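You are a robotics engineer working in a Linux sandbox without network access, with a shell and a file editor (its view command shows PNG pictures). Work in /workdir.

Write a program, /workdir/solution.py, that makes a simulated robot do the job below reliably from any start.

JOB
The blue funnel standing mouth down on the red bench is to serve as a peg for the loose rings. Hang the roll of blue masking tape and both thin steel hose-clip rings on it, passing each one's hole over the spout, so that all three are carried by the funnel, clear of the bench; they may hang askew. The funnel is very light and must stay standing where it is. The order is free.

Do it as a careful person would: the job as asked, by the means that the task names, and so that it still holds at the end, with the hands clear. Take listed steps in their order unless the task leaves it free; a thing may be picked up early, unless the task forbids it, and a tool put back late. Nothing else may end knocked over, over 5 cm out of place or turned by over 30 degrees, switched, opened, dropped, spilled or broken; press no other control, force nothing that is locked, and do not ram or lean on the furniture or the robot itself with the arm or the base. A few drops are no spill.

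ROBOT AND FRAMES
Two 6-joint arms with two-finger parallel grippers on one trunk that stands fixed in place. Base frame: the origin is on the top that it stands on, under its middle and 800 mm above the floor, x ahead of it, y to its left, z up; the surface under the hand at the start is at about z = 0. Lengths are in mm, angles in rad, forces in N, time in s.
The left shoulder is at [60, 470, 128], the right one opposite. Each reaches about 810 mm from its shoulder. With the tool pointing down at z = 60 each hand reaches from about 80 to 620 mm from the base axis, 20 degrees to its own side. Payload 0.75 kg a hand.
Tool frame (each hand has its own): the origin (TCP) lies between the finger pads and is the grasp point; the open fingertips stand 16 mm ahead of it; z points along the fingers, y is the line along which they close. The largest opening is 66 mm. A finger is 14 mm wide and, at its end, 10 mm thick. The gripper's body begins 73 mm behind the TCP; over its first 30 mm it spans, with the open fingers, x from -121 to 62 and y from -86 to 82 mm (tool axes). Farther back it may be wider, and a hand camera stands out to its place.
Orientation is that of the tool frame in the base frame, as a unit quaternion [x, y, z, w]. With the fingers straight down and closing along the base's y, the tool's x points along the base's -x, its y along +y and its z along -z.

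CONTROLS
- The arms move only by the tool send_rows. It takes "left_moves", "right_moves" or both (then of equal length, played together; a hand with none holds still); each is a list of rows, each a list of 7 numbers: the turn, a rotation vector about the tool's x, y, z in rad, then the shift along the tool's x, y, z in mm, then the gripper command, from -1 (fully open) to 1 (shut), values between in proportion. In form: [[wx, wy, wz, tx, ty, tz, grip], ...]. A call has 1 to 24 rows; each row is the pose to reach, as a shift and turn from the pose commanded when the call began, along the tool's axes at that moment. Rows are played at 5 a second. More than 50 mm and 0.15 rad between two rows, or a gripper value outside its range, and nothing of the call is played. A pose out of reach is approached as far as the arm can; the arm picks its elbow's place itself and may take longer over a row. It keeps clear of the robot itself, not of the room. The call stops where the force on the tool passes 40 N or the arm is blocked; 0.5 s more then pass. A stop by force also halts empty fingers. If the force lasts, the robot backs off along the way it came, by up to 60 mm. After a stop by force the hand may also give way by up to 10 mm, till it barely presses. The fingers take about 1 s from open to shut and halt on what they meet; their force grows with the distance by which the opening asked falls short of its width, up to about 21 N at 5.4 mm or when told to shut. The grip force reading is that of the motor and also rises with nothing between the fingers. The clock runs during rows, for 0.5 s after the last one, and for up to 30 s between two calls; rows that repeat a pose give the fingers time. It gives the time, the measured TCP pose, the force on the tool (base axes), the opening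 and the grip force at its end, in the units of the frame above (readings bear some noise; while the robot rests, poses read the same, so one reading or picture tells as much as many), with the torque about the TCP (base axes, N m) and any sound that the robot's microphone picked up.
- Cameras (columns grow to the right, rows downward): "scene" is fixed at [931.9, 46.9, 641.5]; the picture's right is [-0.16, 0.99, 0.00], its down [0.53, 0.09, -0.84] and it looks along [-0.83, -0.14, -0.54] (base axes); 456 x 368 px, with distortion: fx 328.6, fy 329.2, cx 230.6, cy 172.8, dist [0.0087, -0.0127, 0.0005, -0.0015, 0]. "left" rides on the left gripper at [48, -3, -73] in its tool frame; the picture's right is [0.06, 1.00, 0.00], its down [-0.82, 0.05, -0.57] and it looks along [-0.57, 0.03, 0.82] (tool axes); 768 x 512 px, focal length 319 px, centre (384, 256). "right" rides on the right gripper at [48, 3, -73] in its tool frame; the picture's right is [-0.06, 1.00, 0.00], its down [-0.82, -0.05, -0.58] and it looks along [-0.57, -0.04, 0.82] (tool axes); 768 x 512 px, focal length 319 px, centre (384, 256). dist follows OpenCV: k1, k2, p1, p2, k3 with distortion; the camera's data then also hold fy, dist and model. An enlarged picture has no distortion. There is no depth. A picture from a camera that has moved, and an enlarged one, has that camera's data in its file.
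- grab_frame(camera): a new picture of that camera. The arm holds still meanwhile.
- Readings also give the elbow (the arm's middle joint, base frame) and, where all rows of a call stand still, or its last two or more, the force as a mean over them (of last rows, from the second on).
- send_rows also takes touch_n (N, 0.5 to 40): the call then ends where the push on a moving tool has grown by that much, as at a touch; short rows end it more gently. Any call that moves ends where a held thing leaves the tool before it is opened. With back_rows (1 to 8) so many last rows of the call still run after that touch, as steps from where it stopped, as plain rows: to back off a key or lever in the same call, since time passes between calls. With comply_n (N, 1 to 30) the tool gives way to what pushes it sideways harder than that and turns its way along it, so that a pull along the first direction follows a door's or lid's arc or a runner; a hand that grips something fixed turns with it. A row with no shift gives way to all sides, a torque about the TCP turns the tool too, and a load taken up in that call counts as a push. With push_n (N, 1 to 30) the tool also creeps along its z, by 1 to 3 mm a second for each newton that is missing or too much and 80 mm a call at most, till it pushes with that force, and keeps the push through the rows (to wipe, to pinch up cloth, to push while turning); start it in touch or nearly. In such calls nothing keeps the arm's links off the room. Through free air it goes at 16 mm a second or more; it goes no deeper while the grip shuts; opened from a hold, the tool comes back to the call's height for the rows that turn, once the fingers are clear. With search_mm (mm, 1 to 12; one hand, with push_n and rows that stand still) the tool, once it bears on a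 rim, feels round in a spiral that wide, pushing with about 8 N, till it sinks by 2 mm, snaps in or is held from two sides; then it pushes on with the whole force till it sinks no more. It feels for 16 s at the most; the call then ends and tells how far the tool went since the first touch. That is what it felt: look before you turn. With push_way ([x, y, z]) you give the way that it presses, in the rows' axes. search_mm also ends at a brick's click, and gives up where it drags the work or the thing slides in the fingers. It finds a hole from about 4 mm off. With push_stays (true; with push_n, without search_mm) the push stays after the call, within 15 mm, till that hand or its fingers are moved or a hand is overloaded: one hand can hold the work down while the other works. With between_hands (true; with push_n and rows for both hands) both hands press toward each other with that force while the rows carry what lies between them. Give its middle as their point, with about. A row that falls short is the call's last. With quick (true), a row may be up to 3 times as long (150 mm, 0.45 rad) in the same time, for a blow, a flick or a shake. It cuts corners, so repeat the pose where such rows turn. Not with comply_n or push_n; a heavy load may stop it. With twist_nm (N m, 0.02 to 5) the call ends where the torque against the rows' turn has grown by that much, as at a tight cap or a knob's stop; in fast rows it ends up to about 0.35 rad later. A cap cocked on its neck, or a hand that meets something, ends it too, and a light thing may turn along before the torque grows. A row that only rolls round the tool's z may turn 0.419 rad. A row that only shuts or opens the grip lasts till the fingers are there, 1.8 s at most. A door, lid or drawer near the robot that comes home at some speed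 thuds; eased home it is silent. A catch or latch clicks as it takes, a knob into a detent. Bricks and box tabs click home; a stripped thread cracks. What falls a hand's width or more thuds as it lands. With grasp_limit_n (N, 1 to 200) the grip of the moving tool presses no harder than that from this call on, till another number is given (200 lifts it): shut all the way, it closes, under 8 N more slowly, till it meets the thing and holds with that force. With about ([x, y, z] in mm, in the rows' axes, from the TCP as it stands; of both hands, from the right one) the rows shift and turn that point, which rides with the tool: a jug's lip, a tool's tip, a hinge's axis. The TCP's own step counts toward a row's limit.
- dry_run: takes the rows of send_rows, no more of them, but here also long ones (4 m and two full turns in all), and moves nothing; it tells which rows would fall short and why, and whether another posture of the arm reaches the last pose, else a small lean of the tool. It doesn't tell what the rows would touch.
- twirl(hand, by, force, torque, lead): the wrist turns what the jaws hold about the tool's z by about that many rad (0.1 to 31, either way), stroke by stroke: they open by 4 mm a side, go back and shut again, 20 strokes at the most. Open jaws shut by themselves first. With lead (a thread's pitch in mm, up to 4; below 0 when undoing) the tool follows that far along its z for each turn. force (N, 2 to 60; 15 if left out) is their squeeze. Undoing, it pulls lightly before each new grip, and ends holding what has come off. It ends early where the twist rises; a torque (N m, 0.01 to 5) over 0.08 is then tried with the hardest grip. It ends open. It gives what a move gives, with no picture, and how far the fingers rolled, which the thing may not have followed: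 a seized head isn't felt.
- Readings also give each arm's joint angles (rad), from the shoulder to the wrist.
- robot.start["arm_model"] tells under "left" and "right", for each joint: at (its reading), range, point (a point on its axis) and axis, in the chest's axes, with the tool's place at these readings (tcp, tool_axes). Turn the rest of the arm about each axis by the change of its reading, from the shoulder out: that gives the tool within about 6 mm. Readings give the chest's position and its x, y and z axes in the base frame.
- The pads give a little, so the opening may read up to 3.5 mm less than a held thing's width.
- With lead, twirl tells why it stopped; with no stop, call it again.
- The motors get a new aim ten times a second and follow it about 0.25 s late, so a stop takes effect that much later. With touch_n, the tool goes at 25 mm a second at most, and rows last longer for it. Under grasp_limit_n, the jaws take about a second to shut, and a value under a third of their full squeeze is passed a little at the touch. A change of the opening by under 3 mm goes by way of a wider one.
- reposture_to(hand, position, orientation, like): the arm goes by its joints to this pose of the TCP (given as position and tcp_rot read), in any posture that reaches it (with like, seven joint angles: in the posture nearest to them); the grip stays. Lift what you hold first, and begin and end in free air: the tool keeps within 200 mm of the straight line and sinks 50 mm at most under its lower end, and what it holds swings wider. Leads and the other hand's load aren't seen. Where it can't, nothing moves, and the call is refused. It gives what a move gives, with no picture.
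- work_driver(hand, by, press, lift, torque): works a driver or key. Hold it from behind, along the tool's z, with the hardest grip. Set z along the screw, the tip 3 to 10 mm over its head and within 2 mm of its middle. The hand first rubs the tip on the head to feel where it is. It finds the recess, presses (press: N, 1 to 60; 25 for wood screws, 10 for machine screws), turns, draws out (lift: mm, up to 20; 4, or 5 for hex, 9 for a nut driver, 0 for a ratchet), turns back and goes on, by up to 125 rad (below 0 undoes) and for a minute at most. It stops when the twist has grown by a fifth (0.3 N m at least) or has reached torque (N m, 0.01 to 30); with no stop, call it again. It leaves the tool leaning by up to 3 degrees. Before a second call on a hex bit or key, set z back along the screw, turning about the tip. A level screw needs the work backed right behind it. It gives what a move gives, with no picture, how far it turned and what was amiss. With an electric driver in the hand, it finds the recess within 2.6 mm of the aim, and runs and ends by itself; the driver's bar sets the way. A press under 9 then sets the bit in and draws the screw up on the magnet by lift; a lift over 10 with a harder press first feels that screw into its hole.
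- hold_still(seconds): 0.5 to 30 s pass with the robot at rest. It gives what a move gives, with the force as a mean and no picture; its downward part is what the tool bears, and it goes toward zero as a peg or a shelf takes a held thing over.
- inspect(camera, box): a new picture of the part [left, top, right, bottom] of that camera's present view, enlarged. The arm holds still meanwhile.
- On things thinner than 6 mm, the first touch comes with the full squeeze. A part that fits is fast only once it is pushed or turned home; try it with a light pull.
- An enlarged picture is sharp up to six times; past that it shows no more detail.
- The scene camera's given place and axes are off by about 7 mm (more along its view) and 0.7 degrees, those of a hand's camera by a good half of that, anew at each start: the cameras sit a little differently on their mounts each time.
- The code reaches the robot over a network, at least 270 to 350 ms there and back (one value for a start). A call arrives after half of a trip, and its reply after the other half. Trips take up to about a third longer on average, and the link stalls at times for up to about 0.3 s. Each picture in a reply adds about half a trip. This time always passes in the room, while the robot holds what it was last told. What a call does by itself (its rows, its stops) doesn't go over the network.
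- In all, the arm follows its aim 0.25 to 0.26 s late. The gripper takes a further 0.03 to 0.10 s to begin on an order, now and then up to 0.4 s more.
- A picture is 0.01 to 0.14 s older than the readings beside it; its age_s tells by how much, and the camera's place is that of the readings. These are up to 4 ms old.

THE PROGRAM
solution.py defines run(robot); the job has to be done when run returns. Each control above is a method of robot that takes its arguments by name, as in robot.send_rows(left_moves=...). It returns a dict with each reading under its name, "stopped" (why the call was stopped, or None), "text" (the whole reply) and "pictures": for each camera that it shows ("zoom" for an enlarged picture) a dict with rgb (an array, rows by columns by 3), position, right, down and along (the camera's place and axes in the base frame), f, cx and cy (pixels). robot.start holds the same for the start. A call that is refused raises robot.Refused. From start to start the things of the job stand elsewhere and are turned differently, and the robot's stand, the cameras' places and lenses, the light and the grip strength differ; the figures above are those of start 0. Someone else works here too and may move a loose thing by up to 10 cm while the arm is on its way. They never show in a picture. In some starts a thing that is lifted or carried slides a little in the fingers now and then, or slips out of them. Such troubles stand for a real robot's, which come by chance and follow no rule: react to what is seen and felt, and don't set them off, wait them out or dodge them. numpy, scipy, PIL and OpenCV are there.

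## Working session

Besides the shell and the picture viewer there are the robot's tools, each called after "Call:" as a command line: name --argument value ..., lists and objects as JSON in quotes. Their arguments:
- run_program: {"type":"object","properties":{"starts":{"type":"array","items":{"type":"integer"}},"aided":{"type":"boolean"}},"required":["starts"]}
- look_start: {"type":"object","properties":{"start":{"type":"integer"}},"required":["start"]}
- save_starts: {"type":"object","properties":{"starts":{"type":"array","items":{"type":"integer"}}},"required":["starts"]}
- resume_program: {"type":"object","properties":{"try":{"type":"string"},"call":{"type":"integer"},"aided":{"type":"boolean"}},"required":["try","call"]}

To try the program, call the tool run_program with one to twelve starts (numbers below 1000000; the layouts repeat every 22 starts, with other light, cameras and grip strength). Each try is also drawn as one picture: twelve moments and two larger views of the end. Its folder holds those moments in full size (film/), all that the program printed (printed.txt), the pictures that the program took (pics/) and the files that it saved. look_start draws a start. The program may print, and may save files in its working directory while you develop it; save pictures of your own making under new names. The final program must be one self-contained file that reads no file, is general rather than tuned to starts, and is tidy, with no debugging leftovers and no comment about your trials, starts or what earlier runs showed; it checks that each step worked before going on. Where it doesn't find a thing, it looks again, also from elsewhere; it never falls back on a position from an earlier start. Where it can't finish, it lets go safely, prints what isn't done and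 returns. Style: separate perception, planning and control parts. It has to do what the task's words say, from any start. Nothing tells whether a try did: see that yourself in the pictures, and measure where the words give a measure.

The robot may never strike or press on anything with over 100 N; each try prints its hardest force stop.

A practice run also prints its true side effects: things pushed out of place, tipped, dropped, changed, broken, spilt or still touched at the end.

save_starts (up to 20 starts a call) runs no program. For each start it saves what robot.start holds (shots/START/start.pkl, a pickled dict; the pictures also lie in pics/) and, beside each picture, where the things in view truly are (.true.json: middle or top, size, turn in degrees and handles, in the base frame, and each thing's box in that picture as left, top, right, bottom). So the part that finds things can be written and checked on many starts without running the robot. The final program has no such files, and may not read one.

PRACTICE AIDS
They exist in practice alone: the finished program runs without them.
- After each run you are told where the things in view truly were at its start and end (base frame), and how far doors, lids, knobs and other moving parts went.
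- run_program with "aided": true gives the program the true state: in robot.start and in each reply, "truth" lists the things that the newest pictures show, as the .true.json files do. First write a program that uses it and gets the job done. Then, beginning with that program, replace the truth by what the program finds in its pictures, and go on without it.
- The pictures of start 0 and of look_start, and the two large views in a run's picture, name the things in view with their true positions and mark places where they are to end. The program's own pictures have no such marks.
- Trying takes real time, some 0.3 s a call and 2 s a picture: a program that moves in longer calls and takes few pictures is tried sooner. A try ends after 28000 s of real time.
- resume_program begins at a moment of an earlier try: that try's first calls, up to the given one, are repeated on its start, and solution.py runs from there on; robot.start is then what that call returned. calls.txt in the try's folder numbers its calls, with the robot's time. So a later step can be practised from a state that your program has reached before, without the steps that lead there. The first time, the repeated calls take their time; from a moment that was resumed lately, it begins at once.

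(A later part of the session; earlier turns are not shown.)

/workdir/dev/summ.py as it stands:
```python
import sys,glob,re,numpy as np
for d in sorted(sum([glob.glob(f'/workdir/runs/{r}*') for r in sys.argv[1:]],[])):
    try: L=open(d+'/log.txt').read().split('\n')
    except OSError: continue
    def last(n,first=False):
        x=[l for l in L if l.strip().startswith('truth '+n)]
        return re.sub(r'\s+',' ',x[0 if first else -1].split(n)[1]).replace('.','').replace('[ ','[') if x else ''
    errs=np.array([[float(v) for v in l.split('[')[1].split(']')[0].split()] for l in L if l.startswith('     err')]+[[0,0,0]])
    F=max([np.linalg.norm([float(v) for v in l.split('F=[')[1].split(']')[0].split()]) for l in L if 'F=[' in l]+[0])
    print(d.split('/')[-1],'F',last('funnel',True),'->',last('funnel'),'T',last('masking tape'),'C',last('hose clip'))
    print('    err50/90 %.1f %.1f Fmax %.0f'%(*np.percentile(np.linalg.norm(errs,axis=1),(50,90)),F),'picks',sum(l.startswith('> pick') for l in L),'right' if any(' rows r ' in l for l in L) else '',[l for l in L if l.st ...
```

Call:
run_program --starts '[43,32,11,25]' --aided true

```text
start 43: the program ran to its end; ended at 370 s after 159 calls; force stops 0; side effects: none; picture: runs/029_start43/film.png
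truly, at the start (base frame, mm): masking tape middle [271.0, 427.0, 13.0], turned -164.0 degrees; funnel middle [206.0, 249.0, 63.0], turned 33.0 degrees; hose clip middle [24.0, 163.0, 6.0], turned 140.0 degrees; hose clip middle [60.0, 370.0, 6.0], turned -73.0 degrees; pink shop rag middle [404.0, -405.0, 14.0]; wire brush middle [305.0, -515.0, 20.0], turned -86.0 degrees; parts scale tare button middle [489.0, -555.0, 19.0], slid to -0.0 (shut 0.0, open 2.0); grease brush middle [410.0, -610.0, 5.0], turned -82.0 degrees; parts scale middle [575.0, -500.0, 9.0], turned -90.0 degrees; vernier gauge middle [207.0, -501.0, 3.0], turned -87.0 degrees; measuring jug middle [605.0, -325.0, 73.0], turned -20.0 degrees; C-clamp screw middle [278.0, -277.0, 13.0], turned to 0.0 degrees (shut 0.0, open 16920.0); tin of brake grease middle [515.0, -230.0, 15.0], turned -80.0 degrees; black worn brake pad middle [195.0, -280.0, 5.0], turned -97.0 degrees; old rusty brake caliper left sleeve middle [293.0, 118.0, 35.0], slid to 0.0 (shut 0.0, open 58.0); C-clamp foot middle [274.0, -171.0, 13.0], slid to 0.0 (shut 0.0, open 118.0)
truly, at the end (base frame, mm): masking tape middle [199.0, 245.0, 46.0], turned 98.0 degrees; funnel middle [212.0, 248.0, 63.0], turned 33.0 degrees; hose clip middle [197.0, 250.0, 66.0], turned -122.0 degrees; hose clip middle [209.0, 236.0, 74.0], turned 34.0 degrees; pink shop rag middle [404.0, -405.0, 14.0]; wire brush middle [305.0, -515.0, 20.0], turned -86.0 degrees; parts scale tare button middle [489.0, -555.0, 19.0], slid to -0.0 (shut 0.0, open 2.0); grease brush middle [410.0, -610.0, 5.0], turned -82.0 degrees; parts scale middle [575.0, -500.0, 9.0], turned -90.0 degrees; vernier gauge middle [207.0, -501.0, 3.0], turned -87.0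 degrees; measuring jug middle [605.0, -325.0, 73.0], turned -20.0 degrees; C-clamp screw middle [278.0, -277.0, 13.0], turned to 0.0 degrees (shut 0.0, open 16920.0); tin of brake grease middle [515.0, -230.0, 15.0], turned -80.0 degrees; black charger clamp middle [497.0, 446.0, 12.0], turned 56.0 degrees; black worn brake pad middle [195.0, -280.0, 5.0], turned -97.0 degrees; red clamp lead middle [489.0, 384.0, -9.0]
truly, parts that move: parts scale tare button slides from 0 (shut) to 2 (open) mm: -0 at the start, -0 to -0 on the way, -0 at the end; C-clamp screw turns from 0 (shut) to 16920 (open) degrees: 0 at the start, 0 to 0 on the way, 0 at the end; old rusty brake caliper left sleeve slides from 0 (shut) to 58 (open) mm: 0 at the start, 0 to 0 on the way, 0 at the end; C-clamp foot slides from 0 (shut) to 118 (open) mm: 0 at the start, 0 to 0 on the way, 0 at the end; old dirty brake caliper right sleeve slides from 0 (shut) to 58 (open) mm: 0 at the start, 0 to 0 on the way, 0 at the end; old dirty brake caliper bleed screw turns from 0 (shut) to 90 (open) degrees: 0 at the start, 0 to 0 on the way, 0 at the end; old dirty brake caliper piston slides from 0 (shut) to 16 (open) mm: 8.4 at the start, 8.4 to 8.4 on the way, 8.4 at the end; old rusty brake caliper piston slides from 0 (shut) to 16 (open) mm: 8.4 at the start, 8.4 to 8.4 on the way, 8.4 at the end
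Trying again: the hose clip is held only by its edge.
Done: roll of tape, 1 of 1 seen hanging on the funnel.
Done: hose clip, 2 of 2 seen hanging on the funnel.

start 32: the program ran to its end; ended at 342 s after 134 calls; force stops 0; side effects: none; picture: runs/029_start32/film.png
truly, at the start (base frame, mm): masking tape middle [272.0, 426.0, 13.0], turned -164.0 degrees; funnel middle [235.0, 245.0, 63.0], turned 20.0 degrees; hose clip middle [20.0, 204.0, 6.0], turned 17.0 degrees; hose clip middle [154.0, 447.0, 6.0], turned -87.0 degrees; pink shop rag middle [404.0, -405.0, 14.0]; wire brush middle [305.0, -515.0, 20.0], turned -86.0 degrees; parts scale tare button middle [489.0, -555.0, 19.0], slid to -0.0 (shut 0.0, open 2.0); grease brush middle [410.0, -610.0, 5.0], turned -82.0 degrees; parts scale middle [575.0, -500.0, 9.0], turned -90.0 degrees; vernier gauge middle [207.0, -501.0, 3.0], turned -87.0 degrees; vernier slider middle [213.0, -455.0, 4.0], slid to 30.0 (shut 0.0, open 150.0); measuring jug middle [605.0, -325.0, 73.0], turned -20.0 degrees; C-clamp screw middle [278.0, -277.0, 13.0], turned to 0.0 degrees (shut 0.0, open 16920.0); old dirty brake caliper bleed screw middle [333.0, 602.0, 39.0], turned to 0.0 degrees (shut 0.0, open 90.0); black charger clamp middle [497.0, 446.0, 12.0], turned 56.0 degrees; grey-brown brake caliper right sleeve middle [511.0, 529.0, 35.0], slid to 0.0 (shut 0.0, open 58.0)
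truly, at the end (base frame, mm): masking tape middle [227.0, 244.0, 46.0], turned 80.0 degrees; funnel middle [240.0, 244.0, 63.0], turned 19.0 degrees; hose clip middle [236.0, 239.0, 66.0], turned 62.0 degrees; hose clip middle [220.0, 237.0, 75.0], turned -63.0 degrees; pink shop rag middle [404.0, -405.0, 14.0]; wire brush middle [305.0, -515.0, 20.0], turned -86.0 degrees; parts scale tare button middle [489.0, -555.0, 19.0], slid to -0.0 (shut 0.0, open 2.0); grease brush middle [410.0, -610.0, 5.0], turned -82.0 degrees; parts scale middle [575.0, -500.0, 9.0], turned -90.0 degrees; vernier gauge middle [207.0, -501.0, 3.0], turned -87.0 degrees; vernier slider middle [213.0, -455.0, 4.0], slid to 30.0 (shut 0.0, open 150.0); measuring jug middle [605.0, -325.0, 73.0], turned -20.0 degrees; C-clamp screw middle [278.0, -277.0, 13.0], turned to 0.0 degrees (shut 0.0, open 16920.0); tin of brake grease middle [515.0, -230.0, 15.0], turned -80.0 degrees; black worn brake pad middle [195.0, -280.0, 5.0], turned -97.0 degrees; black charger clamp middle [497.0, 446.0, 12.0], turned 56.0 degrees
truly, parts that move: parts scale tare button slides from 0 (shut) to 2 (open) mm: -0 at the start, -0 to -0 on the way, -0 at the end; vernier slider slides from 0 (shut) to 150 (open) mm: 30 at the start, 30 to 30 on the way, 30 at the end; C-clamp screw turns from 0 (shut) to 16920 (open) degrees: 0 at the start, 0 to 0 on the way, 0 at the end; old dirty brake caliper bleed screw turns from 0 (shut) to 90 (open) degrees: 0 at the start, 0 to 0 on the way, 0 at the end; grey-brown brake caliper right sleeve slides from 0 (shut) to 58 (open) mm: 0 at the start, 0 to 0 on the way, 0 at the end; old dirty brake caliper piston slides from 0 (shut) to 16 (open) mm: 8.4 at the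 start, 8.4 to 8.4 on the way, 8.4 at the end; old rusty brake caliper left sleeve slides from 0 (shut) to 58 (open) mm: 0 at the start, 0 to 0 on the way, 0 at the end; old rusty brake caliper piston slides from 0 (shut) to 16 (open) mm: 8.4 at the start, 8.4 to 8.4 on the way, 8.4 at the end
Trying again: the hose clip is held only by its edge.
Done: roll of tape, 1 of 1 seen hanging on the funnel.
Done: hose clip, 2 of 2 seen hanging on the funnel.

start 11: the program ran to its end; ended at 292 s after 123 calls; force stops 0; side effects: none; picture: runs/029_start11/film.png
truly, at the start (base frame, mm): masking tape middle [270.0, 450.0, 13.0], turned -90.0 degrees; funnel middle [211.0, 253.0, 63.0], turned 97.0 degrees; hose clip middle [9.0, 233.0, 6.0], turned 29.0 degrees; hose clip middle [167.0, 431.0, 6.0], turned -43.0 degrees; pink shop rag middle [404.0, -405.0, 14.0]; wire brush middle [305.0, -515.0, 20.0], turned -86.0 degrees; parts scale tare button middle [489.0, -555.0, 19.0], slid to -0.0 (shut 0.0, open 2.0); grease brush middle [410.0, -610.0, 5.0], turned -82.0 degrees; parts scale middle [575.0, -500.0, 9.0], turned -90.0 degrees; vernier gauge middle [207.0, -501.0, 3.0], turned -87.0 degrees; vernier slider middle [213.0, -455.0, 4.0], slid to 30.0 (shut 0.0, open 150.0); measuring jug middle [605.0, -325.0, 73.0], turned -20.0 degrees; C-clamp screw middle [278.0, -277.0, 13.0], turned to 0.0 degrees (shut 0.0, open 16920.0); tin of brake grease middle [515.0, -230.0, 15.0], turned -80.0 degrees; black worn brake pad middle [195.0, -280.0, 5.0], turned -97.0 degrees; C-clamp foot middle [274.0, -171.0, 13.0], slid to 0.0 (shut 0.0, open 118.0)
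truly, at the end (base frame, mm): masking tape middle [214.0, 242.0, 47.0], turned 177.0 degrees; funnel middle [219.0, 251.0, 63.0], turned 96.0 degrees; hose clip middle [229.0, 240.0, 76.0], turned 86.0 degrees; hose clip middle [219.0, 232.0, 65.0], turned -8.0 degrees; pink shop rag middle [404.0, -405.0, 14.0]; wire brush middle [305.0, -515.0, 20.0], turned -86.0 degrees; parts scale tare button middle [489.0, -555.0, 19.0], slid to -0.0 (shut 0.0, open 2.0); grease brush middle [410.0, -610.0, 5.0], turned -82.0 degrees; parts scale middle [575.0, -500.0, 9.0], turned -90.0 degrees; vernier gauge middle [207.0, -501.0, 3.0], turned -87.0 degrees; vernier slider middle [213.0, -455.0, 4.0], slid to 30.0 (shut 0.0, open 150.0); measuring jug middle [605.0, -325.0, 73.0], turned -20.0 degrees; C-clamp screw middle [278.0, -277.0, 13.0], turned to 0.0 degrees (shut 0.0, open 16920.0); tin of brake grease middle [515.0, -230.0, 15.0], turned -80.0 degrees; black worn brake pad middle [195.0, -280.0, 5.0], turned -97.0 degrees; black charger clamp middle [497.0, 446.0, 12.0], turned 56.0 degrees
truly, parts that move: parts scale tare button slides from 0 (shut) to 2 (open) mm: -0 at the start, -0 to -0 on the way, -0 at the end; vernier slider slides from 0 (shut) to 150 (open) mm: 30 at the start, 30 to 30 on the way, 30 at the end; C-clamp screw turns from 0 (shut) to 16920 (open) degrees: 0 at the start, 0 to 0 on the way, 0 at the end; C-clamp foot slides from 0 (shut) to 118 (open) mm: 0 at the start, 0 to 0 on the way, 0 at the end; old dirty brake caliper right sleeve slides from 0 (shut) to 58 (open) mm: 0 at the start, 0 to 0 on the way, 0 at the end; old dirty brake caliper bleed screw turns from 0 (shut) to 90 (open) degrees: 0 at the start, 0 to 0 on the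 way, 0 at the end; old dirty brake caliper piston slides from 0 (shut) to 16 (open) mm: 8.4 at the start, 8.4 to 8.4 on the way, 8.4 at the end; old rusty brake caliper bleed screw turns from 0 (shut) to 90 (open) degrees: 0 at the start, 0 to 0 on the way, 0 at the end
Trying again: the roll of tape is not where it was.
Done: roll of tape, 1 of 1 seen hanging on the funnel.
Done: hose clip, 2 of 2 seen hanging on the funnel.

start 25: the program ran to its end; ended at 402 s after 178 calls; force stops 0; side effects: none; picture: runs/029_start25/film.png
truly, at the start (base frame, mm): masking tape middle [246.0, 480.0, 13.0], turned -179.0 degrees; funnel middle [136.0, 241.0, 63.0], turned 178.0 degrees; hose clip middle [-4.0, 174.0, 6.0], turned -87.0 degrees; hose clip middle [89.0, 345.0, 6.0], turned -16.0 degrees; pink shop rag middle [404.0, -405.0, 14.0]; wire brush middle [305.0, -515.0, 20.0], turned -86.0 degrees; parts scale tare button middle [489.0, -555.0, 19.0], slid to -0.0 (shut 0.0, open 2.0); grease brush middle [410.0, -610.0, 5.0], turned -82.0 degrees; parts scale middle [575.0, -500.0, 9.0], turned -90.0 degrees; vernier gauge middle [207.0, -501.0, 3.0], turned -87.0 degrees; vernier slider middle [213.0, -455.0, 4.0], slid to 30.0 (shut 0.0, open 150.0); measuring jug middle [605.0, -325.0, 73.0], turned -20.0 degrees; C-clamp screw middle [278.0, -277.0, 13.0], turned to 0.0 degrees (shut 0.0, open 16920.0); tin of brake grease middle [515.0, -230.0, 15.0], turned -80.0 degrees; black worn brake pad middle [195.0, -280.0, 5.0], turned -97.0 degrees; old rusty brake caliper left sleeve middle [293.0, 118.0, 35.0], slid to 0.0 (shut 0.0, open 58.0)
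truly, at the end (base frame, mm): masking tape middle [148.0, 239.0, 45.0], turned 117.0 degrees; funnel middle [138.0, 241.0, 63.0], turned 178.0 degrees; hose clip middle [144.0, 250.0, 65.0], turned -169.0 degrees; hose clip middle [144.0, 233.0, 74.0], turned -15.0 degrees; pink shop rag middle [404.0, -405.0, 14.0]; wire brush middle [305.0, -515.0, 20.0], turned -86.0 degrees; parts scale tare button middle [489.0, -555.0, 19.0], slid to -0.0 (shut 0.0, open 2.0); grease brush middle [410.0, -610.0, 5.0], turned -82.0 degrees; parts scale middle [575.0, -500.0, 9.0], turned -90.0 degrees; vernier gauge middle [207.0, -501.0, 3.0], turned -87.0 degrees; vernier slider middle [213.0, -455.0, 4.0], slid to 30.0 (shut 0.0, open 150.0); measuring jug middle [605.0, -325.0, 73.0], turned -20.0 degrees; C-clamp screw middle [278.0, -277.0, 13.0], turned to 0.0 degrees (shut 0.0, open 16920.0); tin of brake grease middle [515.0, -230.0, 15.0], turned -80.0 degrees; black worn brake pad middle [195.0, -280.0, 5.0], turned -97.0 degrees; black charger clamp middle [497.0, 446.0, 12.0], turned 56.0 degrees
truly, parts that move: parts scale tare button slides from 0 (shut) to 2 (open) mm: -0 at the start, -0 to -0 on the way, -0 at the end; vernier slider slides from 0 (shut) to 150 (open) mm: 30 at the start, 30 to 30 on the way, 30 at the end; C-clamp screw turns from 0 (shut) to 16920 (open) degrees: 0 at the start, 0 to 0 on the way, 0 at the end; old rusty brake caliper left sleeve slides from 0 (shut) to 58 (open) mm: 0 at the start, 0 to 0 on the way, 0 at the end; old dirty brake caliper right sleeve slides from 0 (shut) to 58 (open) mm: 0 at the start, 0 to 0 on the way, 0 at the end; old dirty brake caliper bleed screw turns from 0 (shut) to 90 (open) degrees: 0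 at the start, 0 to 0 on the way, 0 at the end; old dirty brake caliper piston slides from 0 (shut) to 16 (open) mm: 8.4 at the start, 8.4 to 8.4 on the way, 8.4 at the end; old rusty brake caliper piston slides from 0 (shut) to 16 (open) mm: 8.4 at the start, 8.4 to 8.4 on the way, 8.4 at the end
Trying again: the roll of tape is not in the fingers.
Done: roll of tape, 1 of 1 seen hanging on the funnel.
Done: hose clip, 2 of 2 seen hanging on the funnel.
```

```bash
cd /workdir/dev && python3 summ.py 029; for s in 43 32 11 25; do echo == $s; grep -n "PRINT\|< choose_grasp\|> pick\|> put_down\|can_close\|> look_with" ../runs/029_start$s/log.txt | cut -c1-120 | head -36; done
```

```text
029_start11 F  [211 253 63] t0 ->  [219 251 63] t0 T  [213 243 47] t10 C  [229 240 76] t10 [219 232 65] t17
    err50/90 1.8 2.9 Fmax 19 picks 4  ['END t 291.9 mount [0.3 0.4 3.7]'] 
029_start25 F  [136 241 63] t0 ->  [138 241 63] t0 T  [149 240 45] t3 C  [144 250 65] t21 [144 233 74] t33
    err50/90 2.7 4.5 Fmax 16 picks 5  ['END t 402.3 mount [ 2.3 -2.6 -4.3]'] 
029_start32 F  [235 245 63] t0 ->  [240 243 63] t0 T  [227 245 46] t8 C  [236 239 66] t8 [220 237 75] t24
    err50/90 1.7 3.5 Fmax 16 picks 4  ['END t 341.4 mount [-0.9  1.2  8.7]'] 
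029_start43 F  [206 249 63] t0 ->  [213 248 63] t0 T  [199 245 46] t8 C  [197 250 66] t21 [209 236 74] t33
    err50/90 2.7 3.9 Fmax 18 picks 4  ['END t 370.0 mount [-1.3 -0.   1.1]'] 
== 43
43:> pick hose clip 
46:< choose_grasp yaw -1.56 pitch -0.68 off -5 room 0 cpu 0.5
54:< choose_grasp yaw -1.53 pitch -0.68 off -5 room -6 cpu 0.5
83:     can_close off -4.8 0.7 -1.0
91:PRINT Trying again: the hose clip is held only by its edge.
92:> put_down
119:> pick roll of tape 
121:< choose_grasp yaw 0.08 pitch 0.00 off 47 room 16 cpu 1.7
128:< choose_grasp yaw 0.09 pitch 0.00 off 47 room 16 cpu 1.8
148:     can_close off 2.5 -0.4 1.1
218:> pick hose clip 
220:< choose_grasp yaw -2.30 pitch 0.18 off 0 room 16 cpu 1.0
227:< choose_grasp yaw -2.29 pitch 0.18 off 0 room 16 cpu 1.2
248:     can_close off -0.8 -1.5 -0.0
310:> pick hose clip 
312:< choose_grasp yaw -0.97 pitch -0.15 off 0 room 16 cpu 0.9
319:< choose_grasp yaw -2.16 pitch 0.00 off 0 room 16 cpu 1.1
338:     can_close off 2.4 -1.5 0.9
402:PRINT Done: roll of tape, 1 of 1 seen hanging on the funnel.
403:PRINT Done: hose clip, 2 of 2 seen hanging on the funnel.
== 32
43:> pick roll of tape 
45:< choose_grasp yaw 0.25 pitch 0.00 off 47 room 16 cpu 1.7
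52:< choose_grasp yaw 0.27 pitch 0.00 off 47 room 16 cpu 1.5
70:     can_close off 1.2 -0.9 0.4
124:> pick hose clip 
126:< choose_grasp yaw -0.82 pitch -0.15 off 0 room 16 cpu 1.0
133:< choose_grasp yaw -0.96 pitch -0.15 off 0 room 16 cpu 1.0
154:     can_close off 0.1 -2.2 1.1
205:> pick hose clip 
208:< choose_grasp yaw -0.19 pitch -0.68 off -5 room 8 cpu 0.5
216:< choose_grasp yaw -0.19 pitch -0.68 off -5 room 8 cpu 0.5
233:     can_close off -1.8 -0.5 -0.7
241:PRINT Trying again: the hose clip is held only by its edge.
242:> put_down
263:> pick hose clip 
265:< choose_grasp yaw -1.53 pitch -0.42 off 0 room 16 cpu 0.8
272:< choose_grasp yaw -1.40 pitch -0.30 off 0 room 16 cpu 1.0
291:     can_close off 0.2 -0.7 -0.3
345:PRINT Done: roll of tape, 1 of 1 seen hanging on the funnel.
346:PRINT Done: hose clip, 2 of 2 seen hanging on the funnel.
== 11
42:> pick roll of tape 
44:< choose_grasp yaw 0.22 pitch 0.00 off 47 room 16 cpu 0.9
51:< choose_grasp yaw 0.21 pitch 0.00 off 47 room 16 cpu 1.4
61:PRINT Trying again: the roll of tape is not where it was.
71:> pick roll of tape 
73:< choose_grasp yaw -0.03 pitch 0.00 off 47 room 16 cpu 1.6
80:< choose_grasp yaw -0.05 pitch 0.00 off 47 room 16 cpu 1.4
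98:     can_close off 0.9 0.9 0.2
152:> pick hose clip 
155:< choose_grasp yaw -0.17 pitch -0.68 off 0 room 12 cpu 0.5
162:< choose_grasp yaw -0.17 pitch -0.68 off 0 room 16 cpu 0.5
181:     can_close off -2.4 0.4 -1.0
232:> pick hose clip 
234:< choose_grasp yaw -0.61 pitch -0.15 off 0 room 16 cpu 1.1
241:< choose_grasp yaw -0.71 pitch -0.15 off 0 room 16 cpu 1.1
258:     can_close off 1.7 -2.7 0.1
311:PRINT Done: roll of tape, 1 of 1 seen hanging on the funnel.
312:PRINT Done: hose clip, 2 of 2 seen hanging on the funnel.
== 25
45:> pick hose clip 
46:> look_with_funnel hose clip 
56:< choose_grasp yaw -1.64 pitch -0.30 off 0 room 4 cpu 0.5
64:< choose_grasp yaw -1.70 pitch -0.30 off 0 room 0 cpu 0.4
87:     can_close off 0.1 -3.0 -0.2
96:> put_down
120:> pick roll of tape 
122:< choose_grasp yaw 0.59 pitch 0.00 off 47 room 16 cpu 1.6
129:< choose_grasp yaw 0.42 pitch 0.00 off 47 room 16 cpu 1.6
147:     can_close off -0.2 0.4 -1.9
153:PRINT Trying again: the roll of tape is not in the fingers.
165:> pick roll of tape 
167:< choose_grasp yaw -0.20 pitch -0.15 off 47 room 16 cpu 1.9
174:< choose_grasp yaw -0.21 pitch -0.15 off 47 room 16 cpu 1.6
192:     can_close off -0.1 0.4 -1.0
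258:> pick hose clip 
259:> look_with_funnel hose clip 
268:< choose_grasp yaw -0.22 pitch 0.00 off 0 room 16 cpu 1.2
275:< choose_grasp yaw -0.10 pitch 0.00 off 0 room 16 cpu 1.1
292:     can_close off -3.7 -0.8 1.6
293:     can_close off -3.7 -0.8 1.6
356:> pick hose clip 
358:< choose_grasp yaw -0.92 pitch 0.00 off 0 room 16 cpu 1.0
365:< choose_grasp yaw -0.94 pitch 0.00 off 0 room 16 cpu 1.1
382:     can_close off 0.3 -0.7 -0.5
442:PRINT Done: roll of tape, 1 of 1 seen hanging on the funnel.
443:PRINT Done: hose clip, 2 of 2 seen hanging on the funnel.
```

```bash
cd /workdir/dev; ls; wc -l parts/*; ls ../runs | tail -12; cat build.sh
```

```text
build.sh
common.py
e1.py
e2.py
e3.py
e4.py
e5.py
e6.py
ed.py
ev.py
exp_base.py
exp_side.py
heldnew.py
holds.py
hook.py
lib0.py
mi.py
mm.py
mont.py
mounts.pkl
parts
parts_017
pfit.py
show.py
summ.py
t1.py
t10.py
t11.py
t12.py
t13.py
t14.py
t15.py
t2.py
t20.py
t21.py
t2b.py
t3.py
t4.py
t5.py
t5b.py
t6.py
t7.py
t8.py
t9.py
v1.py
v2.py
v3.py
v4.py
v5.py
x_chord.py
x_guard.py
x_lag.py
x_resumed.py
  111 parts/10_basics.py
  404 parts/20_perception.py
  150 parts/25_finding.py
  384 parts/30_planning.py
  166 parts/40_control.py
  436 parts/50_job.py
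 1651 total
023_start21
024_start11
024_start21
024_start3
025_start21
026_start11
027_start11
028_start11
029_start11
029_start25
029_start32
029_start43
#!/bin/sh
cd /workdir/dev
if [ "$1" = final ]; then cat parts/*.py > ../solution.py; else cat parts/*.py hook.py $1 > ../solution.py; fi
python3 -m py_compile ../solution.py
```

```bash
cd /workdir/dev; cat parts/10_basics.py parts/20_perception.py
```

```text
"""Hangs a roll of tape and two hose clips on the spout of an upturned funnel.

The file has five parts: geometry, perception, planning, control and the job.
Lengths are in mm and angles in rad, in the base frame unless said otherwise.
"""
import re
from copy import copy
from dataclasses import dataclass, replace
from functools import partial
from itertools import product
from operator import attrgetter, itemgetter
from typing import Callable

import cv2
import numpy as np
from scipy.optimize import least_squares
from scipy.spatial.transform import Rotation

# =============================================================================
# Geometry
# =============================================================================

UP = np.array([0.0, 0.0, 1.0])
FLAT = np.array([1.0, 1.0, 0.0])
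TOOL_DOWN = np.diag([-1.0, 1.0, -1.0])
MAX_OPENING = 66.0
FINGERTIP = 16.0                     # how far the fingertips stand ahead of the TCP

# Round things are given as (radius, height) profiles, from the foot up.
FUNNEL = ((57.5, 0.0), (57.5, 6.0), (8.3, 71.5), (6.0, 125.0))
SPOUT_TOP = 125.0
SPOUT_BORE = 4.4
TAPE_OUTER, TAPE_CORE, TAPE_INNER, TAPE_HEIGHT = 56.0, 40.8, 38.0, 25.0
CLIP_RADIUS, CLIP_HEIGHT = 20.4, 9.0     # of the band; the radius is that of its top edge's middle
HOUSING_RADIUS, HOUSING_BULGE = 25.0, 10.0   # of the screw housing's middle; how far it stands out


def unit(vector):
    return vector / np.linalg.norm(vector, axis=-1, keepdims=True)


def turn(rotvec):
    return Rotation.from_rotvec(rotvec).as_matrix()


def rotvec_of(matrix):
    return Rotation.from_matrix(matrix).as_rotvec()


def wrap(angle):
    return (angle + np.pi) % (2 * np.pi) - np.pi


def heading(angle):
    """Level unit vector(s) at this angle from the base's x."""
    return np.stack([np.cos(angle), np.sin(angle), np.zeros_like(angle)], -1)


def bearing(vector):
    return float(np.arctan2(vector[1], vector[0]))


def level_distance(a, b):
    return float(np.hypot(a[0] - b[0], a[1] - b[1]))


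def angle_between(a, b):
    return float(np.arccos(np.clip(unit(a) @ unit(b), -1.0, 1.0)))


def turn_between(a, b):
    """The smallest rotation that takes direction a to direction b."""
    normal = np.cross(a, b)
    size = np.linalg.norm(normal)
    return turn(normal / size * np.arctan2(size, a @ b)) if size > 1e-9 else np.eye(3)


def seat_height(radius):
    """The height at which a level ring with a hole of this radius rests on the funnel."""
    return float(np.interp(radius, [FUNNEL[2][0], FUNNEL[1][0]], [FUNNEL[2][1], FUNNEL[1][1]]))


@dataclass(frozen=True)
class Pose:
    """A place and an orientation; the columns of axes are the frame's x, y and z."""
    place: np.ndarray
    axes: np.ndarray

    def to_base(self, points):
        return self.place + np.asarray(points) @ self.axes.T

    def to_local(self, points):
        return (np.asarray(points) - self.place) @ self.axes

    def shifted(self, shift):
        return Pose(self.place + shift, self.axes)

    def __matmul__(self, other):
        return Pose(self.to_base(other.place), self.axes @ other.axes)

    def inverse(self):
        return Pose(-self.place @ self.axes, self.axes.T)


def upright(place):
    return Pose(np.asarray(place, float), np.eye(3))


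def tool_axes(yaw, pitch=0.0, roll=0.0):
    """Fingers down with the camera facing along yaw; a positive pitch swings them that way."""
    return turn([0, 0, yaw]) @ turn([0, -pitch, 0]) @ turn([roll, 0, 0]) @ TOOL_DOWN


# =============================================================================
# Perception
# =============================================================================

# Edges of a finger as its own hand's camera sees them: (x, y beyond the pad, z) in the tool frame.
FINGER_OUTLINE = np.array([[17.3, 22.0, -30.0], [8.3, 0.9, 16.0], [8.3, 0.0, 16.0],
                           [-1.7, 0.0, 16.0], [-26.5, 7.0, -52.0]])


class View:
    """A picture, its camera, and the colour channels that the things stand out in."""

    def __init__(self, picture):
        axes = [unit(np.asarray(picture[name], float)) for name in ("right", "down", "along")]
        self.camera = Pose(np.asarray(picture["position"], float), np.column_stack(axes))
        self.focal = np.array([picture["f"], picture.get("fy", picture["f"])], float)
        self.middle = np.array([picture["cx"], picture["cy"]], float) - 0.5
        self.size = np.array(picture["rgb"].shape[1::-1])
        self.colours = rgb = picture["rgb"].astype(np.float32)
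        red, green, blue = cv2.split(rgb)
        self.channels = {"blue": (blue - red) / (blue + red + 30),
                         "red": (red - green) / (red + green + 20),
                         "paint": (red - green) / 100,
                         "light": np.log(green + 15),
                         "pale": np.log((rgb.min(2) + 15) / (rgb.max(2) + 15)),
                         "free": np.ones_like(green)}

    def project(self, points):
        local = self.camera.to_local(points)
        return local[..., :2] / np.maximum(local[..., 2:], 1e-3) * self.focal + self.middle

    def scale_at(self, point):
        """Pixels per mm at this point."""
        return self.focal[0] / max(self.camera.to_local(point)[2], 1.0)

    def sample(self, channel, pixels):
        """Values at a 2-D array of pixels; NaN outside the picture and behind the fingers."""
        columns, rows = np.moveaxis(np.clip(pixels, -1e4, 1e4).astype(np.float32), -1, 0)
        values, free = (cv2.remap(self.channels[name], columns, rows, cv2.INTER_LINEAR)
                        for name in (channel, "free"))
        return np.where(free > 0.99, values, np.nan)

    def finger_wedges(self, tool, opening):
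        """The corners of the part of the picture that each finger covers."""
        reach = 20.0 * self.focal[0]
        return [np.vstack([corners[1:4], corners[1] + reach * unit(corners[0] - corners[1]),
                           corners[3] + reach * unit(corners[4] - corners[3])])
                for corners in (self.project(finger_outline(tool, opening, side)) for side in (-1, 1))]

    def mask_fingers(self, tool, opening):
        """Marks what the fingers cover as unseen."""
        for wedge in self.finger_wedges(tool, opening):
            hull = cv2.convexHull(wedge.round().astype(np.int32))
            cv2.fillConvexPoly(self.channels["free"], hull, 0.0)
            cv2.polylines(self.channels["free"], [hull], True, 0.0, int(self.focal[0] / 45) + 1)

    def hide_line(self, points, width):
        """Marks a closed line of this width (mm) as unseen."""
        cv2.polylines(self.channels["free"], [self.project(points).round().astype(np.int32)], True, 0.0,
                      int(width * self.scale_at(points[0])) + 1)

    def bench_point(self):
        """Where the part of the picture that no finger covers meets the bench."""
        ray = self.camera.axes @ [0.0, -0.3, 1.0]
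        return self.camera.place - ray * self.camera.place[2] / min(ray[2], -0.3)

    def box_around(self, point, half_width):
        """The part of the picture, in its own proportions, that holds this much round a point."""
        half = np.minimum(half_width * self.scale_at(point) * self.size / self.size[1], self.size / 2)
        middle = np.clip(self.project(point), half, self.size - half)
        return [int(v) for v in (*(middle - half), *(middle + half))]


def finger_outline(tool, opening, side):
    return tool.to_base((FINGER_OUTLINE + [0, opening / 2, 0]) * [1, side, 1])


@dataclass(eq=False)
class Sighting:
    """A round thing as fitted to a picture: its pose has the middle of its foot as origin."""
    pose: Pose
    support: float                   # share of its outline that the picture confirms
    housing: np.ndarray = None       # clips: the way from the middle to the screw housing

    @property
    def place(self):
        return self.pose.place

    @property
    def axis(self):
        return self.pose.axes[:, 2]


# ---- finding things on the bench --------------------------------------------

def plane_grid(middle, half_width, step):
    offsets = np.arange(-half_width, half_width + step / 2, step)
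    x, y = np.meshgrid(middle[0] + offsets, middle[1] + offsets)
    return np.dstack([x, y, np.zeros_like(x)])


def annulus_mean(values, inner, outer):
    """Mean of the known values over an annulus round each cell, and the share that is known."""
    span = np.arange(-int(outer), int(outer) + 1)
    radius = np.hypot(*np.meshgrid(span, span))
    kernel = ((radius >= inner) & (radius <= outer)).astype(np.float32)
    known, total = (cv2.filter2D(image.astype(np.float32), -1, kernel / kernel.sum(),
                                 borderType=cv2.BORDER_CONSTANT)
                    for image in (np.isfinite(values), np.nan_to_num(values)))
    return total / np.maximum(known, 0.05), known


def peaks(score, grid, least, apart, count):
    """The places of the highest scores, no two closer than apart."""
    score, found = score.copy(), []
    while len(found) < count and score.max() >= least:
        place = grid[np.unravel_index(score.argmax(), score.shape)]
        found.append(place)
        score[np.linalg.norm(grid - place, axis=-1) < apart] = -np.inf
    return found


# Annuli (inner radius, outer radius, height) that are blue (+) or not blue (-), with weights.
TAPE_PATTERN = ((43, 54, 25, 1.0), (0, 34, 25, -0.7), (62, 70, 25, -0.3))
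FUNNEL_PATTERN = ((40, 54, 6, 0.5), (0, 30, 36, 0.5), (64, 76, 3, -0.8))


def blue_candidates(view, pattern, middle, half_width, step=2.5):
    grid = plane_grid(middle, half_width + 80, step)
    score = np.zeros(grid.shape[:2])
    for inner, outer, height, weight in pattern:
        blue = np.clip(view.sample("blue", view.project(grid + height * UP)) / 0.12 - 0.3, 0, 1)
        mean, known = annulus_mean(blue, inner / step, outer / step)
        score += np.where(known > 0.35, weight * mean, -1.0)
    return peaks(score, grid, 0.45, 50, 4)


def moved(image, shift):
    """The image as sampled this many cells (x, y) away from each cell."""
    return np.roll(image, -np.round(shift[1::-1]).astype(int), (0, 1))


def clip_candidates(view, middle, half_width):
    """Places at the height of middle where a thin light or pale line runs round a clip-sized circle."""
    step = float(np.clip(1 / view.scale_at(middle), 0.35, 0.7))
    grid = plane_grid(middle, half_width + 25, step) + middle[2] * UP
    pixels = view.project(grid + CLIP_HEIGHT * UP)
    images = [cv2.GaussianBlur(view.sample(name, pixels), (0, 0), 0.7) for name in ("light", "pale")]
    gap = max(1.1, 1.5 / view.scale_at(middle)) / step
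    score = np.zeros_like(images[0])
    ways = heading(np.arange(16) * np.pi / 16)
    for way in ways:
        ridge = np.fmax(*(image - np.maximum(moved(image, gap * way), moved(image, -gap * way))
                          for image in images))
        ridge = np.minimum(np.fmax(ridge / 0.25 - 0.1, 0), 1)
        ridge = cv2.dilate(ridge, np.ones((int(1.5 / step) // 2 * 2 + 1,) * 2, np.uint8))
        score += moved(ridge, CLIP_RADIUS / step * way) + moved(ridge, -CLIP_RADIUS / step * way)
    return peaks(score / (2 * len(ways)), grid, 0.17, 15, 5)


# ---- fitting outlines -------------------------------------------------------

@dataclass
class Outline:
    """Points of a model's outline with their tangents, and how the outline shows."""
    points: np.ndarray
    tangents: np.ndarray
    rises: dict                      # per channel, the least change going outward; signed
    ridge: bool = False              # a thin line rather than a step


def circle(radius, height, angles):
    return radius * heading(angles) + height * UP, heading(angles + np.pi / 2)


def silhouette(profile, eye, spacing=3.0):
    """Points and tangents of a round solid's outline as seen from eye, in the solid's frame."""
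    rim = [(0.0, profile[0][1]), *profile, (0.0, profile[-1][1])]
    distance, toward = np.hypot(eye[0], eye[1]) + 1e-6, bearing(eye)

    def faces_eye(a, b, angles):
        return ((b[1] - a[1]) * (distance * np.cos(angles - toward) - a[0])
                > (b[0] - a[0]) * (eye[2] - a[1]))

    pieces = []
    for below, corner, above in zip(rim, rim[1:], rim[2:]):
        angles = np.linspace(0, 2 * np.pi, max(16, int(2 * np.pi * corner[0] / spacing)), endpoint=False)
        angles = angles[faces_eye(below, corner, angles) != faces_eye(corner, above, angles)]
        pieces.append(circle(*corner, angles))
    for (r0, z0), (r1, z1) in zip(profile, profile[1:]):
        cosine = (r0 + (r1 - r0) / (z1 - z0) * (eye[2] - z0)) / distance
        for sign in (-1, 1) if abs(cosine) < 1 else ():
            way = heading(toward + sign * np.arccos(cosine))
            foot, top = r0 * way + z0 * UP, r1 * way + z1 * UP
            shares = np.linspace(0, 1, int(np.linalg.norm(top - foot) / spacing) + 2)[1:-1, None]
            pieces.append((foot + shares * (top - foot), np.tile(unit(top - foot), (len(shares), 1))))
    return [np.vstack(part) for part in zip(*pieces)]


def full_turn(count):
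    return np.linspace(0, 2 * np.pi, count, endpoint=False)


def funnel_silhouette(eye):
    """The part of the funnel's outline that does not have the funnel itself behind it."""
    points, tangents = silhouette(FUNNEL, eye, spacing=1.5)
    rim_radius, rim_height = FUNNEL[1]
    behind = eye + (points - eye) * (eye[2] - rim_height) / (eye[2] - points[:, 2:])
    clear = (np.hypot(behind[:, 0], behind[:, 1]) > rim_radius - 0.1) | (points[:, 2] <= rim_height)
    return points[clear], tangents[clear]


def bore_outline(eye):
    """The edge of the spout's bore; seen aslant, its far side is lit and has no clear edge."""
    angles = full_turn(40)
    if angle_between(eye - SPOUT_TOP * UP, UP) > 0.2:
        angles = angles[np.cos(angles - bearing(eye)) > -0.35]
    return Outline(*circle(SPOUT_BORE, SPOUT_TOP, angles), {"light": 0.15})


def funnel_outlines(eye):
    points, tangents = funnel_silhouette(eye)
    return [Outline(points[::2], tangents[::2], {"blue": -0.15}), bore_outline(eye)]


def spout_outlines(eye):
    points, tangents = funnel_silhouette(eye)
    upper = points[:, 2] > SPOUT_TOP - 15
    return [bore_outline(eye), Outline(points[upper], tangents[upper], {"blue": -0.15})]


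def tape_outlines(eye):
    return [Outline(*silhouette(((TAPE_OUTER, 0.0), (TAPE_OUTER, TAPE_HEIGHT)), eye), {"blue": -0.15}),
            Outline(*circle(TAPE_CORE, TAPE_HEIGHT, full_turn(90)), {"blue": 0.06})]


def clip_outlines(eye):
    return [Outline(*circle(CLIP_RADIUS, CLIP_HEIGHT, full_turn(90)), {"pale": 0.06, "light": 0.15}, ridge=True)]


def hung_clip_outlines(eye):
    """Against the blue funnel only the band's top edge is pale; its sides mirror the blue."""
    return [Outline(*circle(CLIP_RADIUS, CLIP_HEIGHT, full_turn(90)), {"pale": 0.12}, ridge=True)]


def edge_response(profiles, rise, ridge=False, gap=4):
    """How much each position along each profile looks like an edge or a line; 1 is just enough."""
    before, after = (np.pad(part, pad, constant_values=np.nan) for part, pad in
                     ((profiles[:, :-gap], ((0, 0), (gap, 0))), (profiles[:, gap:], ((0, 0), (0, gap)))))
    return (profiles - np.maximum(before, after) if ridge else after - before) / rise


def best_offsets(response, offsets):
    """Per row: the offset in the middle of the strongest response near zero, and that response."""
    response = np.nan_to_num(response, nan=-1.0)
    nearness = 1 - 0.4 * (offsets / offsets[-1]) ** 2
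    best = (response * nearness).argmax(1)
    strength = response[np.arange(len(best)), best]
    weights = np.clip(response - 0.6 * strength[:, None], 0, None)
    weights *= np.abs(np.arange(len(offsets)) - best[:, None]) <= 6
    return (weights @ offsets) / np.maximum(weights.sum(1), 1e-6), strength


def match_outlines(view, pose, outlines, reach):
    """Searches reach mm to either side of the outlines; gives the model points, the normals
    and the pixels of what was found, and how many points were looked for in all."""
    matches, total = [], 0
    for outline in (outline for outline in outlines if len(outline.points)):
        points = pose.to_base(outline.points)
        scale = view.scale_at(points.mean(0))
        pixels = view.project(points)
        along = unit(view.project(pose.to_base(outline.points + 0.1 * outline.tangents)) - pixels)
        normals = along[:, ::-1] * [1, -1]
        inward = view.project(pose.to_base(outline.points * UP)) - pixels
        normals *= -np.sign((normals * inward).sum(1))[:, None]
        width = max(1.5, (0.9 if outline.ridge else 0.4) * scale)
        steps = int(4 * reach * scale / width) + 5
        offsets = np.arange(-steps, steps + 1) * width / 4
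        probes = pixels[:, None] + offsets[:, None] * normals[:, None]
        lanes = [probes + side * width / 2 * along[:, None] for side in (-1, 0, 1)]
        responses = [edge_response(np.mean([view.sample(name, lane) for lane in lanes], 0), rise, outline.ridge)
                     for name, rise in outline.rises.items()]
        shift, strength = best_offsets(np.max(responses, 0), offsets)
        found = strength > 1
        matches.append((outline.points[found], normals[found], (pixels + shift[:, None] * normals)[found]))
        total += len(points)
    return (*(np.vstack(part) for part in zip(*matches)), total)


def fit_outlines(view, outlines_from, guess, reaches, spread, tilt_spread, tolerance=0.35):
    """Fits a round model to the picture. The guess is trusted to within spread (mm, along its
    axes) and tilt_spread; each pass searches the next of reaches to either side of the outline."""
    pivot = outlines_from(guess.to_local(view.camera.place))[0].points.mean(0) * UP
    scale = view.scale_at(guess.to_base(pivot))
    tolerance = max(tolerance * scale, 0.6)
    prior = np.r_[np.broadcast_to(spread, 3), tilt_spread, tilt_spread]

    def posed(change):
        rotation = turn([change[3], change[4], 0.0])
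        return guess @ Pose(change[:3] + pivot - rotation @ pivot, rotation)

    def misfit(change):
        return ((view.project(posed(change).to_base(points)) - targets) * normals).sum(1)

    def residuals(change, width):
        error = misfit(change) / width
        return np.r_[np.sign(error) * np.sqrt(np.log1p(error ** 2)), change / prior]

    change = np.zeros(5)
    for reach in reaches:
        pose = posed(change)
        outlines = outlines_from(pose.to_local(view.camera.place))
        points, normals, targets, total = match_outlines(view, pose, outlines, reach)
        if len(points) < 8:
            return Sighting(pose, 0.0)
        width = max(tolerance / 2, reach * scale / 6)
        change = least_squares(residuals, change, args=(width,), x_scale=[1, 1, 1, 0.02, 0.02], max_nfev=25).x
    return Sighting(posed(change), float((np.abs(misfit(change)) < tolerance).sum() / total))


# ---- matching circles to edges of any colour --------------------------------

TAPE_CIRCLES = ((TAPE_OUTER, TAPE_HEIGHT), (TAPE_CORE, TAPE_HEIGHT), (TAPE_INNER, TAPE_HEIGHT), (TAPE_INNER, 0.0))
CLIP_CIRCLES = tuple(product((CLIP_RADIUS - 0.4, CLIP_RADIUS + 0.4), (CLIP_HEIGHT, 0.0)))


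def edge_field(view, scale):
    """Per pixel, a vector at twice the angle that the edge there faces; it is longest on clear edges."""
    image = cv2.GaussianBlur(np.log(view.colours + 15), (0, 0), max(0.2 * scale, 0.6))
    slopes = (cv2.Sobel(image, -1, 1, 0) + 1j * cv2.Sobel(image, -1, 0, 1)) * scale / 8
    size = (np.abs(slopes) ** 2).sum(2)
    field = (slopes ** 2).sum(2) / (cv2.GaussianBlur(size, (0, 0), 0.8 * scale) + size + 0.08 ** 2)
    return np.dstack([field.real, field.imag]) * view.channels["free"][..., None]


def posed_rings(frame, states):
    """Places and axes for states (x, y, z, swing, roll): turned about the frame's y and x, then shifted."""
    axes = frame.axes @ Rotation.from_euler("YX", states[:, 3:]).as_matrix()
    return frame.place + (axes @ states[:, :3, None])[..., 0], axes


def state_of(frame, ring):
    swing, roll, _ = Rotation.from_matrix(frame.axes.T @ ring.axes).as_euler("YXZ")
    return np.r_[frame.to_local(ring.place) @ turn([0, swing, 0]) @ turn([roll, 0, 0]), swing, roll]


def edge_scores(view, field, places, axes, circles):
    """For each of many poses of a ring, how well its circles run along edges."""
    points, tangents = (np.vstack(part) for part in zip(*(circle(*each, full_turn(36)) for each in circles)))
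    here, ahead = (view.project(places[:, None] + local @ axes.swapaxes(1, 2))
                   for local in (points, points + tangents))
    facing = cv2.remap(field, here.astype(np.float32), None, cv2.INTER_LINEAR) @ [1, 1j]
    return -(facing * (unit(ahead - here) @ [1, -1j]) ** 2).real.mean(1)


def fit_circles(view, circles, frame, states, penalty):
    """The ring whose circles lie best on edges, from among the states and within their bounds."""
    scale, bounds = view.scale_at(frame.place), (states.min(0), states.max(0))
    edges = edge_field(view, scale)
    steps = np.array(list(product((-1, 0, 1), repeat=5))) * [0.8, 1.2, 1.2, 0.05, 0.05]
    for blur, stride in ((0.8, 0.0), (0.6, 1.0), (0.4, 0.5), (0.2, 0.3)):
        if stride:
            states = np.unique(np.clip(np.vstack(states[:, None] + stride * steps), *bounds).round(3), axis=0)
        scores = edge_scores(view, cv2.GaussianBlur(edges, (0, 0), blur * scale), *posed_rings(frame, states), circles)
        best = np.argsort(penalty(states) - scores)[:25]
        states, scores = states[best], scores[best]
    places, axes = posed_rings(frame, states)
    return Sighting(Pose(places[0], axes[0]), scores[0])


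# ---- the hand's own camera --------------------------------------------------

def mount_error(views, tool, opening):
    """How far a hand's camera sits from its given place (tool frame), from pictures of the
    open fingers over different parts of the bench; zero if the fingers do not stand out."""
    view = views[0]
    paint = np.max([other.channels["paint"] for other in views], 0)
    view.channels["fingers"] = np.clip(paint, 0.1, 0.7)
    points, tangents = [], []
    for side in (-1, 1):
        corners = finger_outline(tool, opening, side)
        for start, end, share, count in ((1, 0, 0.45, 20), (2, 3, 0.9, 10), (3, 4, 0.4, 20)):
            run = corners[end] - corners[start]
            points.append(corners[start] + np.linspace(0.08, share, count)[:, None] * run)
            tangents.append(np.tile(unit(run) * side * (1 if start > end else -1), (count, 1)))
    points, tangents = np.vstack(points), np.vstack(tangents)

    def misfit(shift):
        return ((view.project(points - shift) - targets) * normals).sum(1)

    shift = np.zeros(3)
    for reach in (35, 12, 5):
        pixels = view.project(points - shift)
        normals = unit(view.project(points - shift + 0.1 * tangents) - pixels)[:, ::-1] * [1, -1]
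        offsets = np.arange(-reach, reach + 0.1, 0.5)
        probes = (pixels[:, None] + offsets[:, None] * normals[:, None]).astype(np.float32)
        profiles = cv2.remap(view.channels["fingers"], probes[..., 0], probes[..., 1], cv2.INTER_LINEAR)
        moves, strength = best_offsets(edge_response(profiles, 0.15), offsets)
        targets = pixels + moves[:, None] * normals
        shift = least_squares(lambda s: misfit(s) * (strength > 1), shift, loss="cauchy", f_scale=reach / 6).x
    agreed = (np.abs(misfit(shift)) < 1.5) & (strength > 1)
    return shift @ tool.axes if agreed.mean() > 0.7 else np.zeros(3)
```

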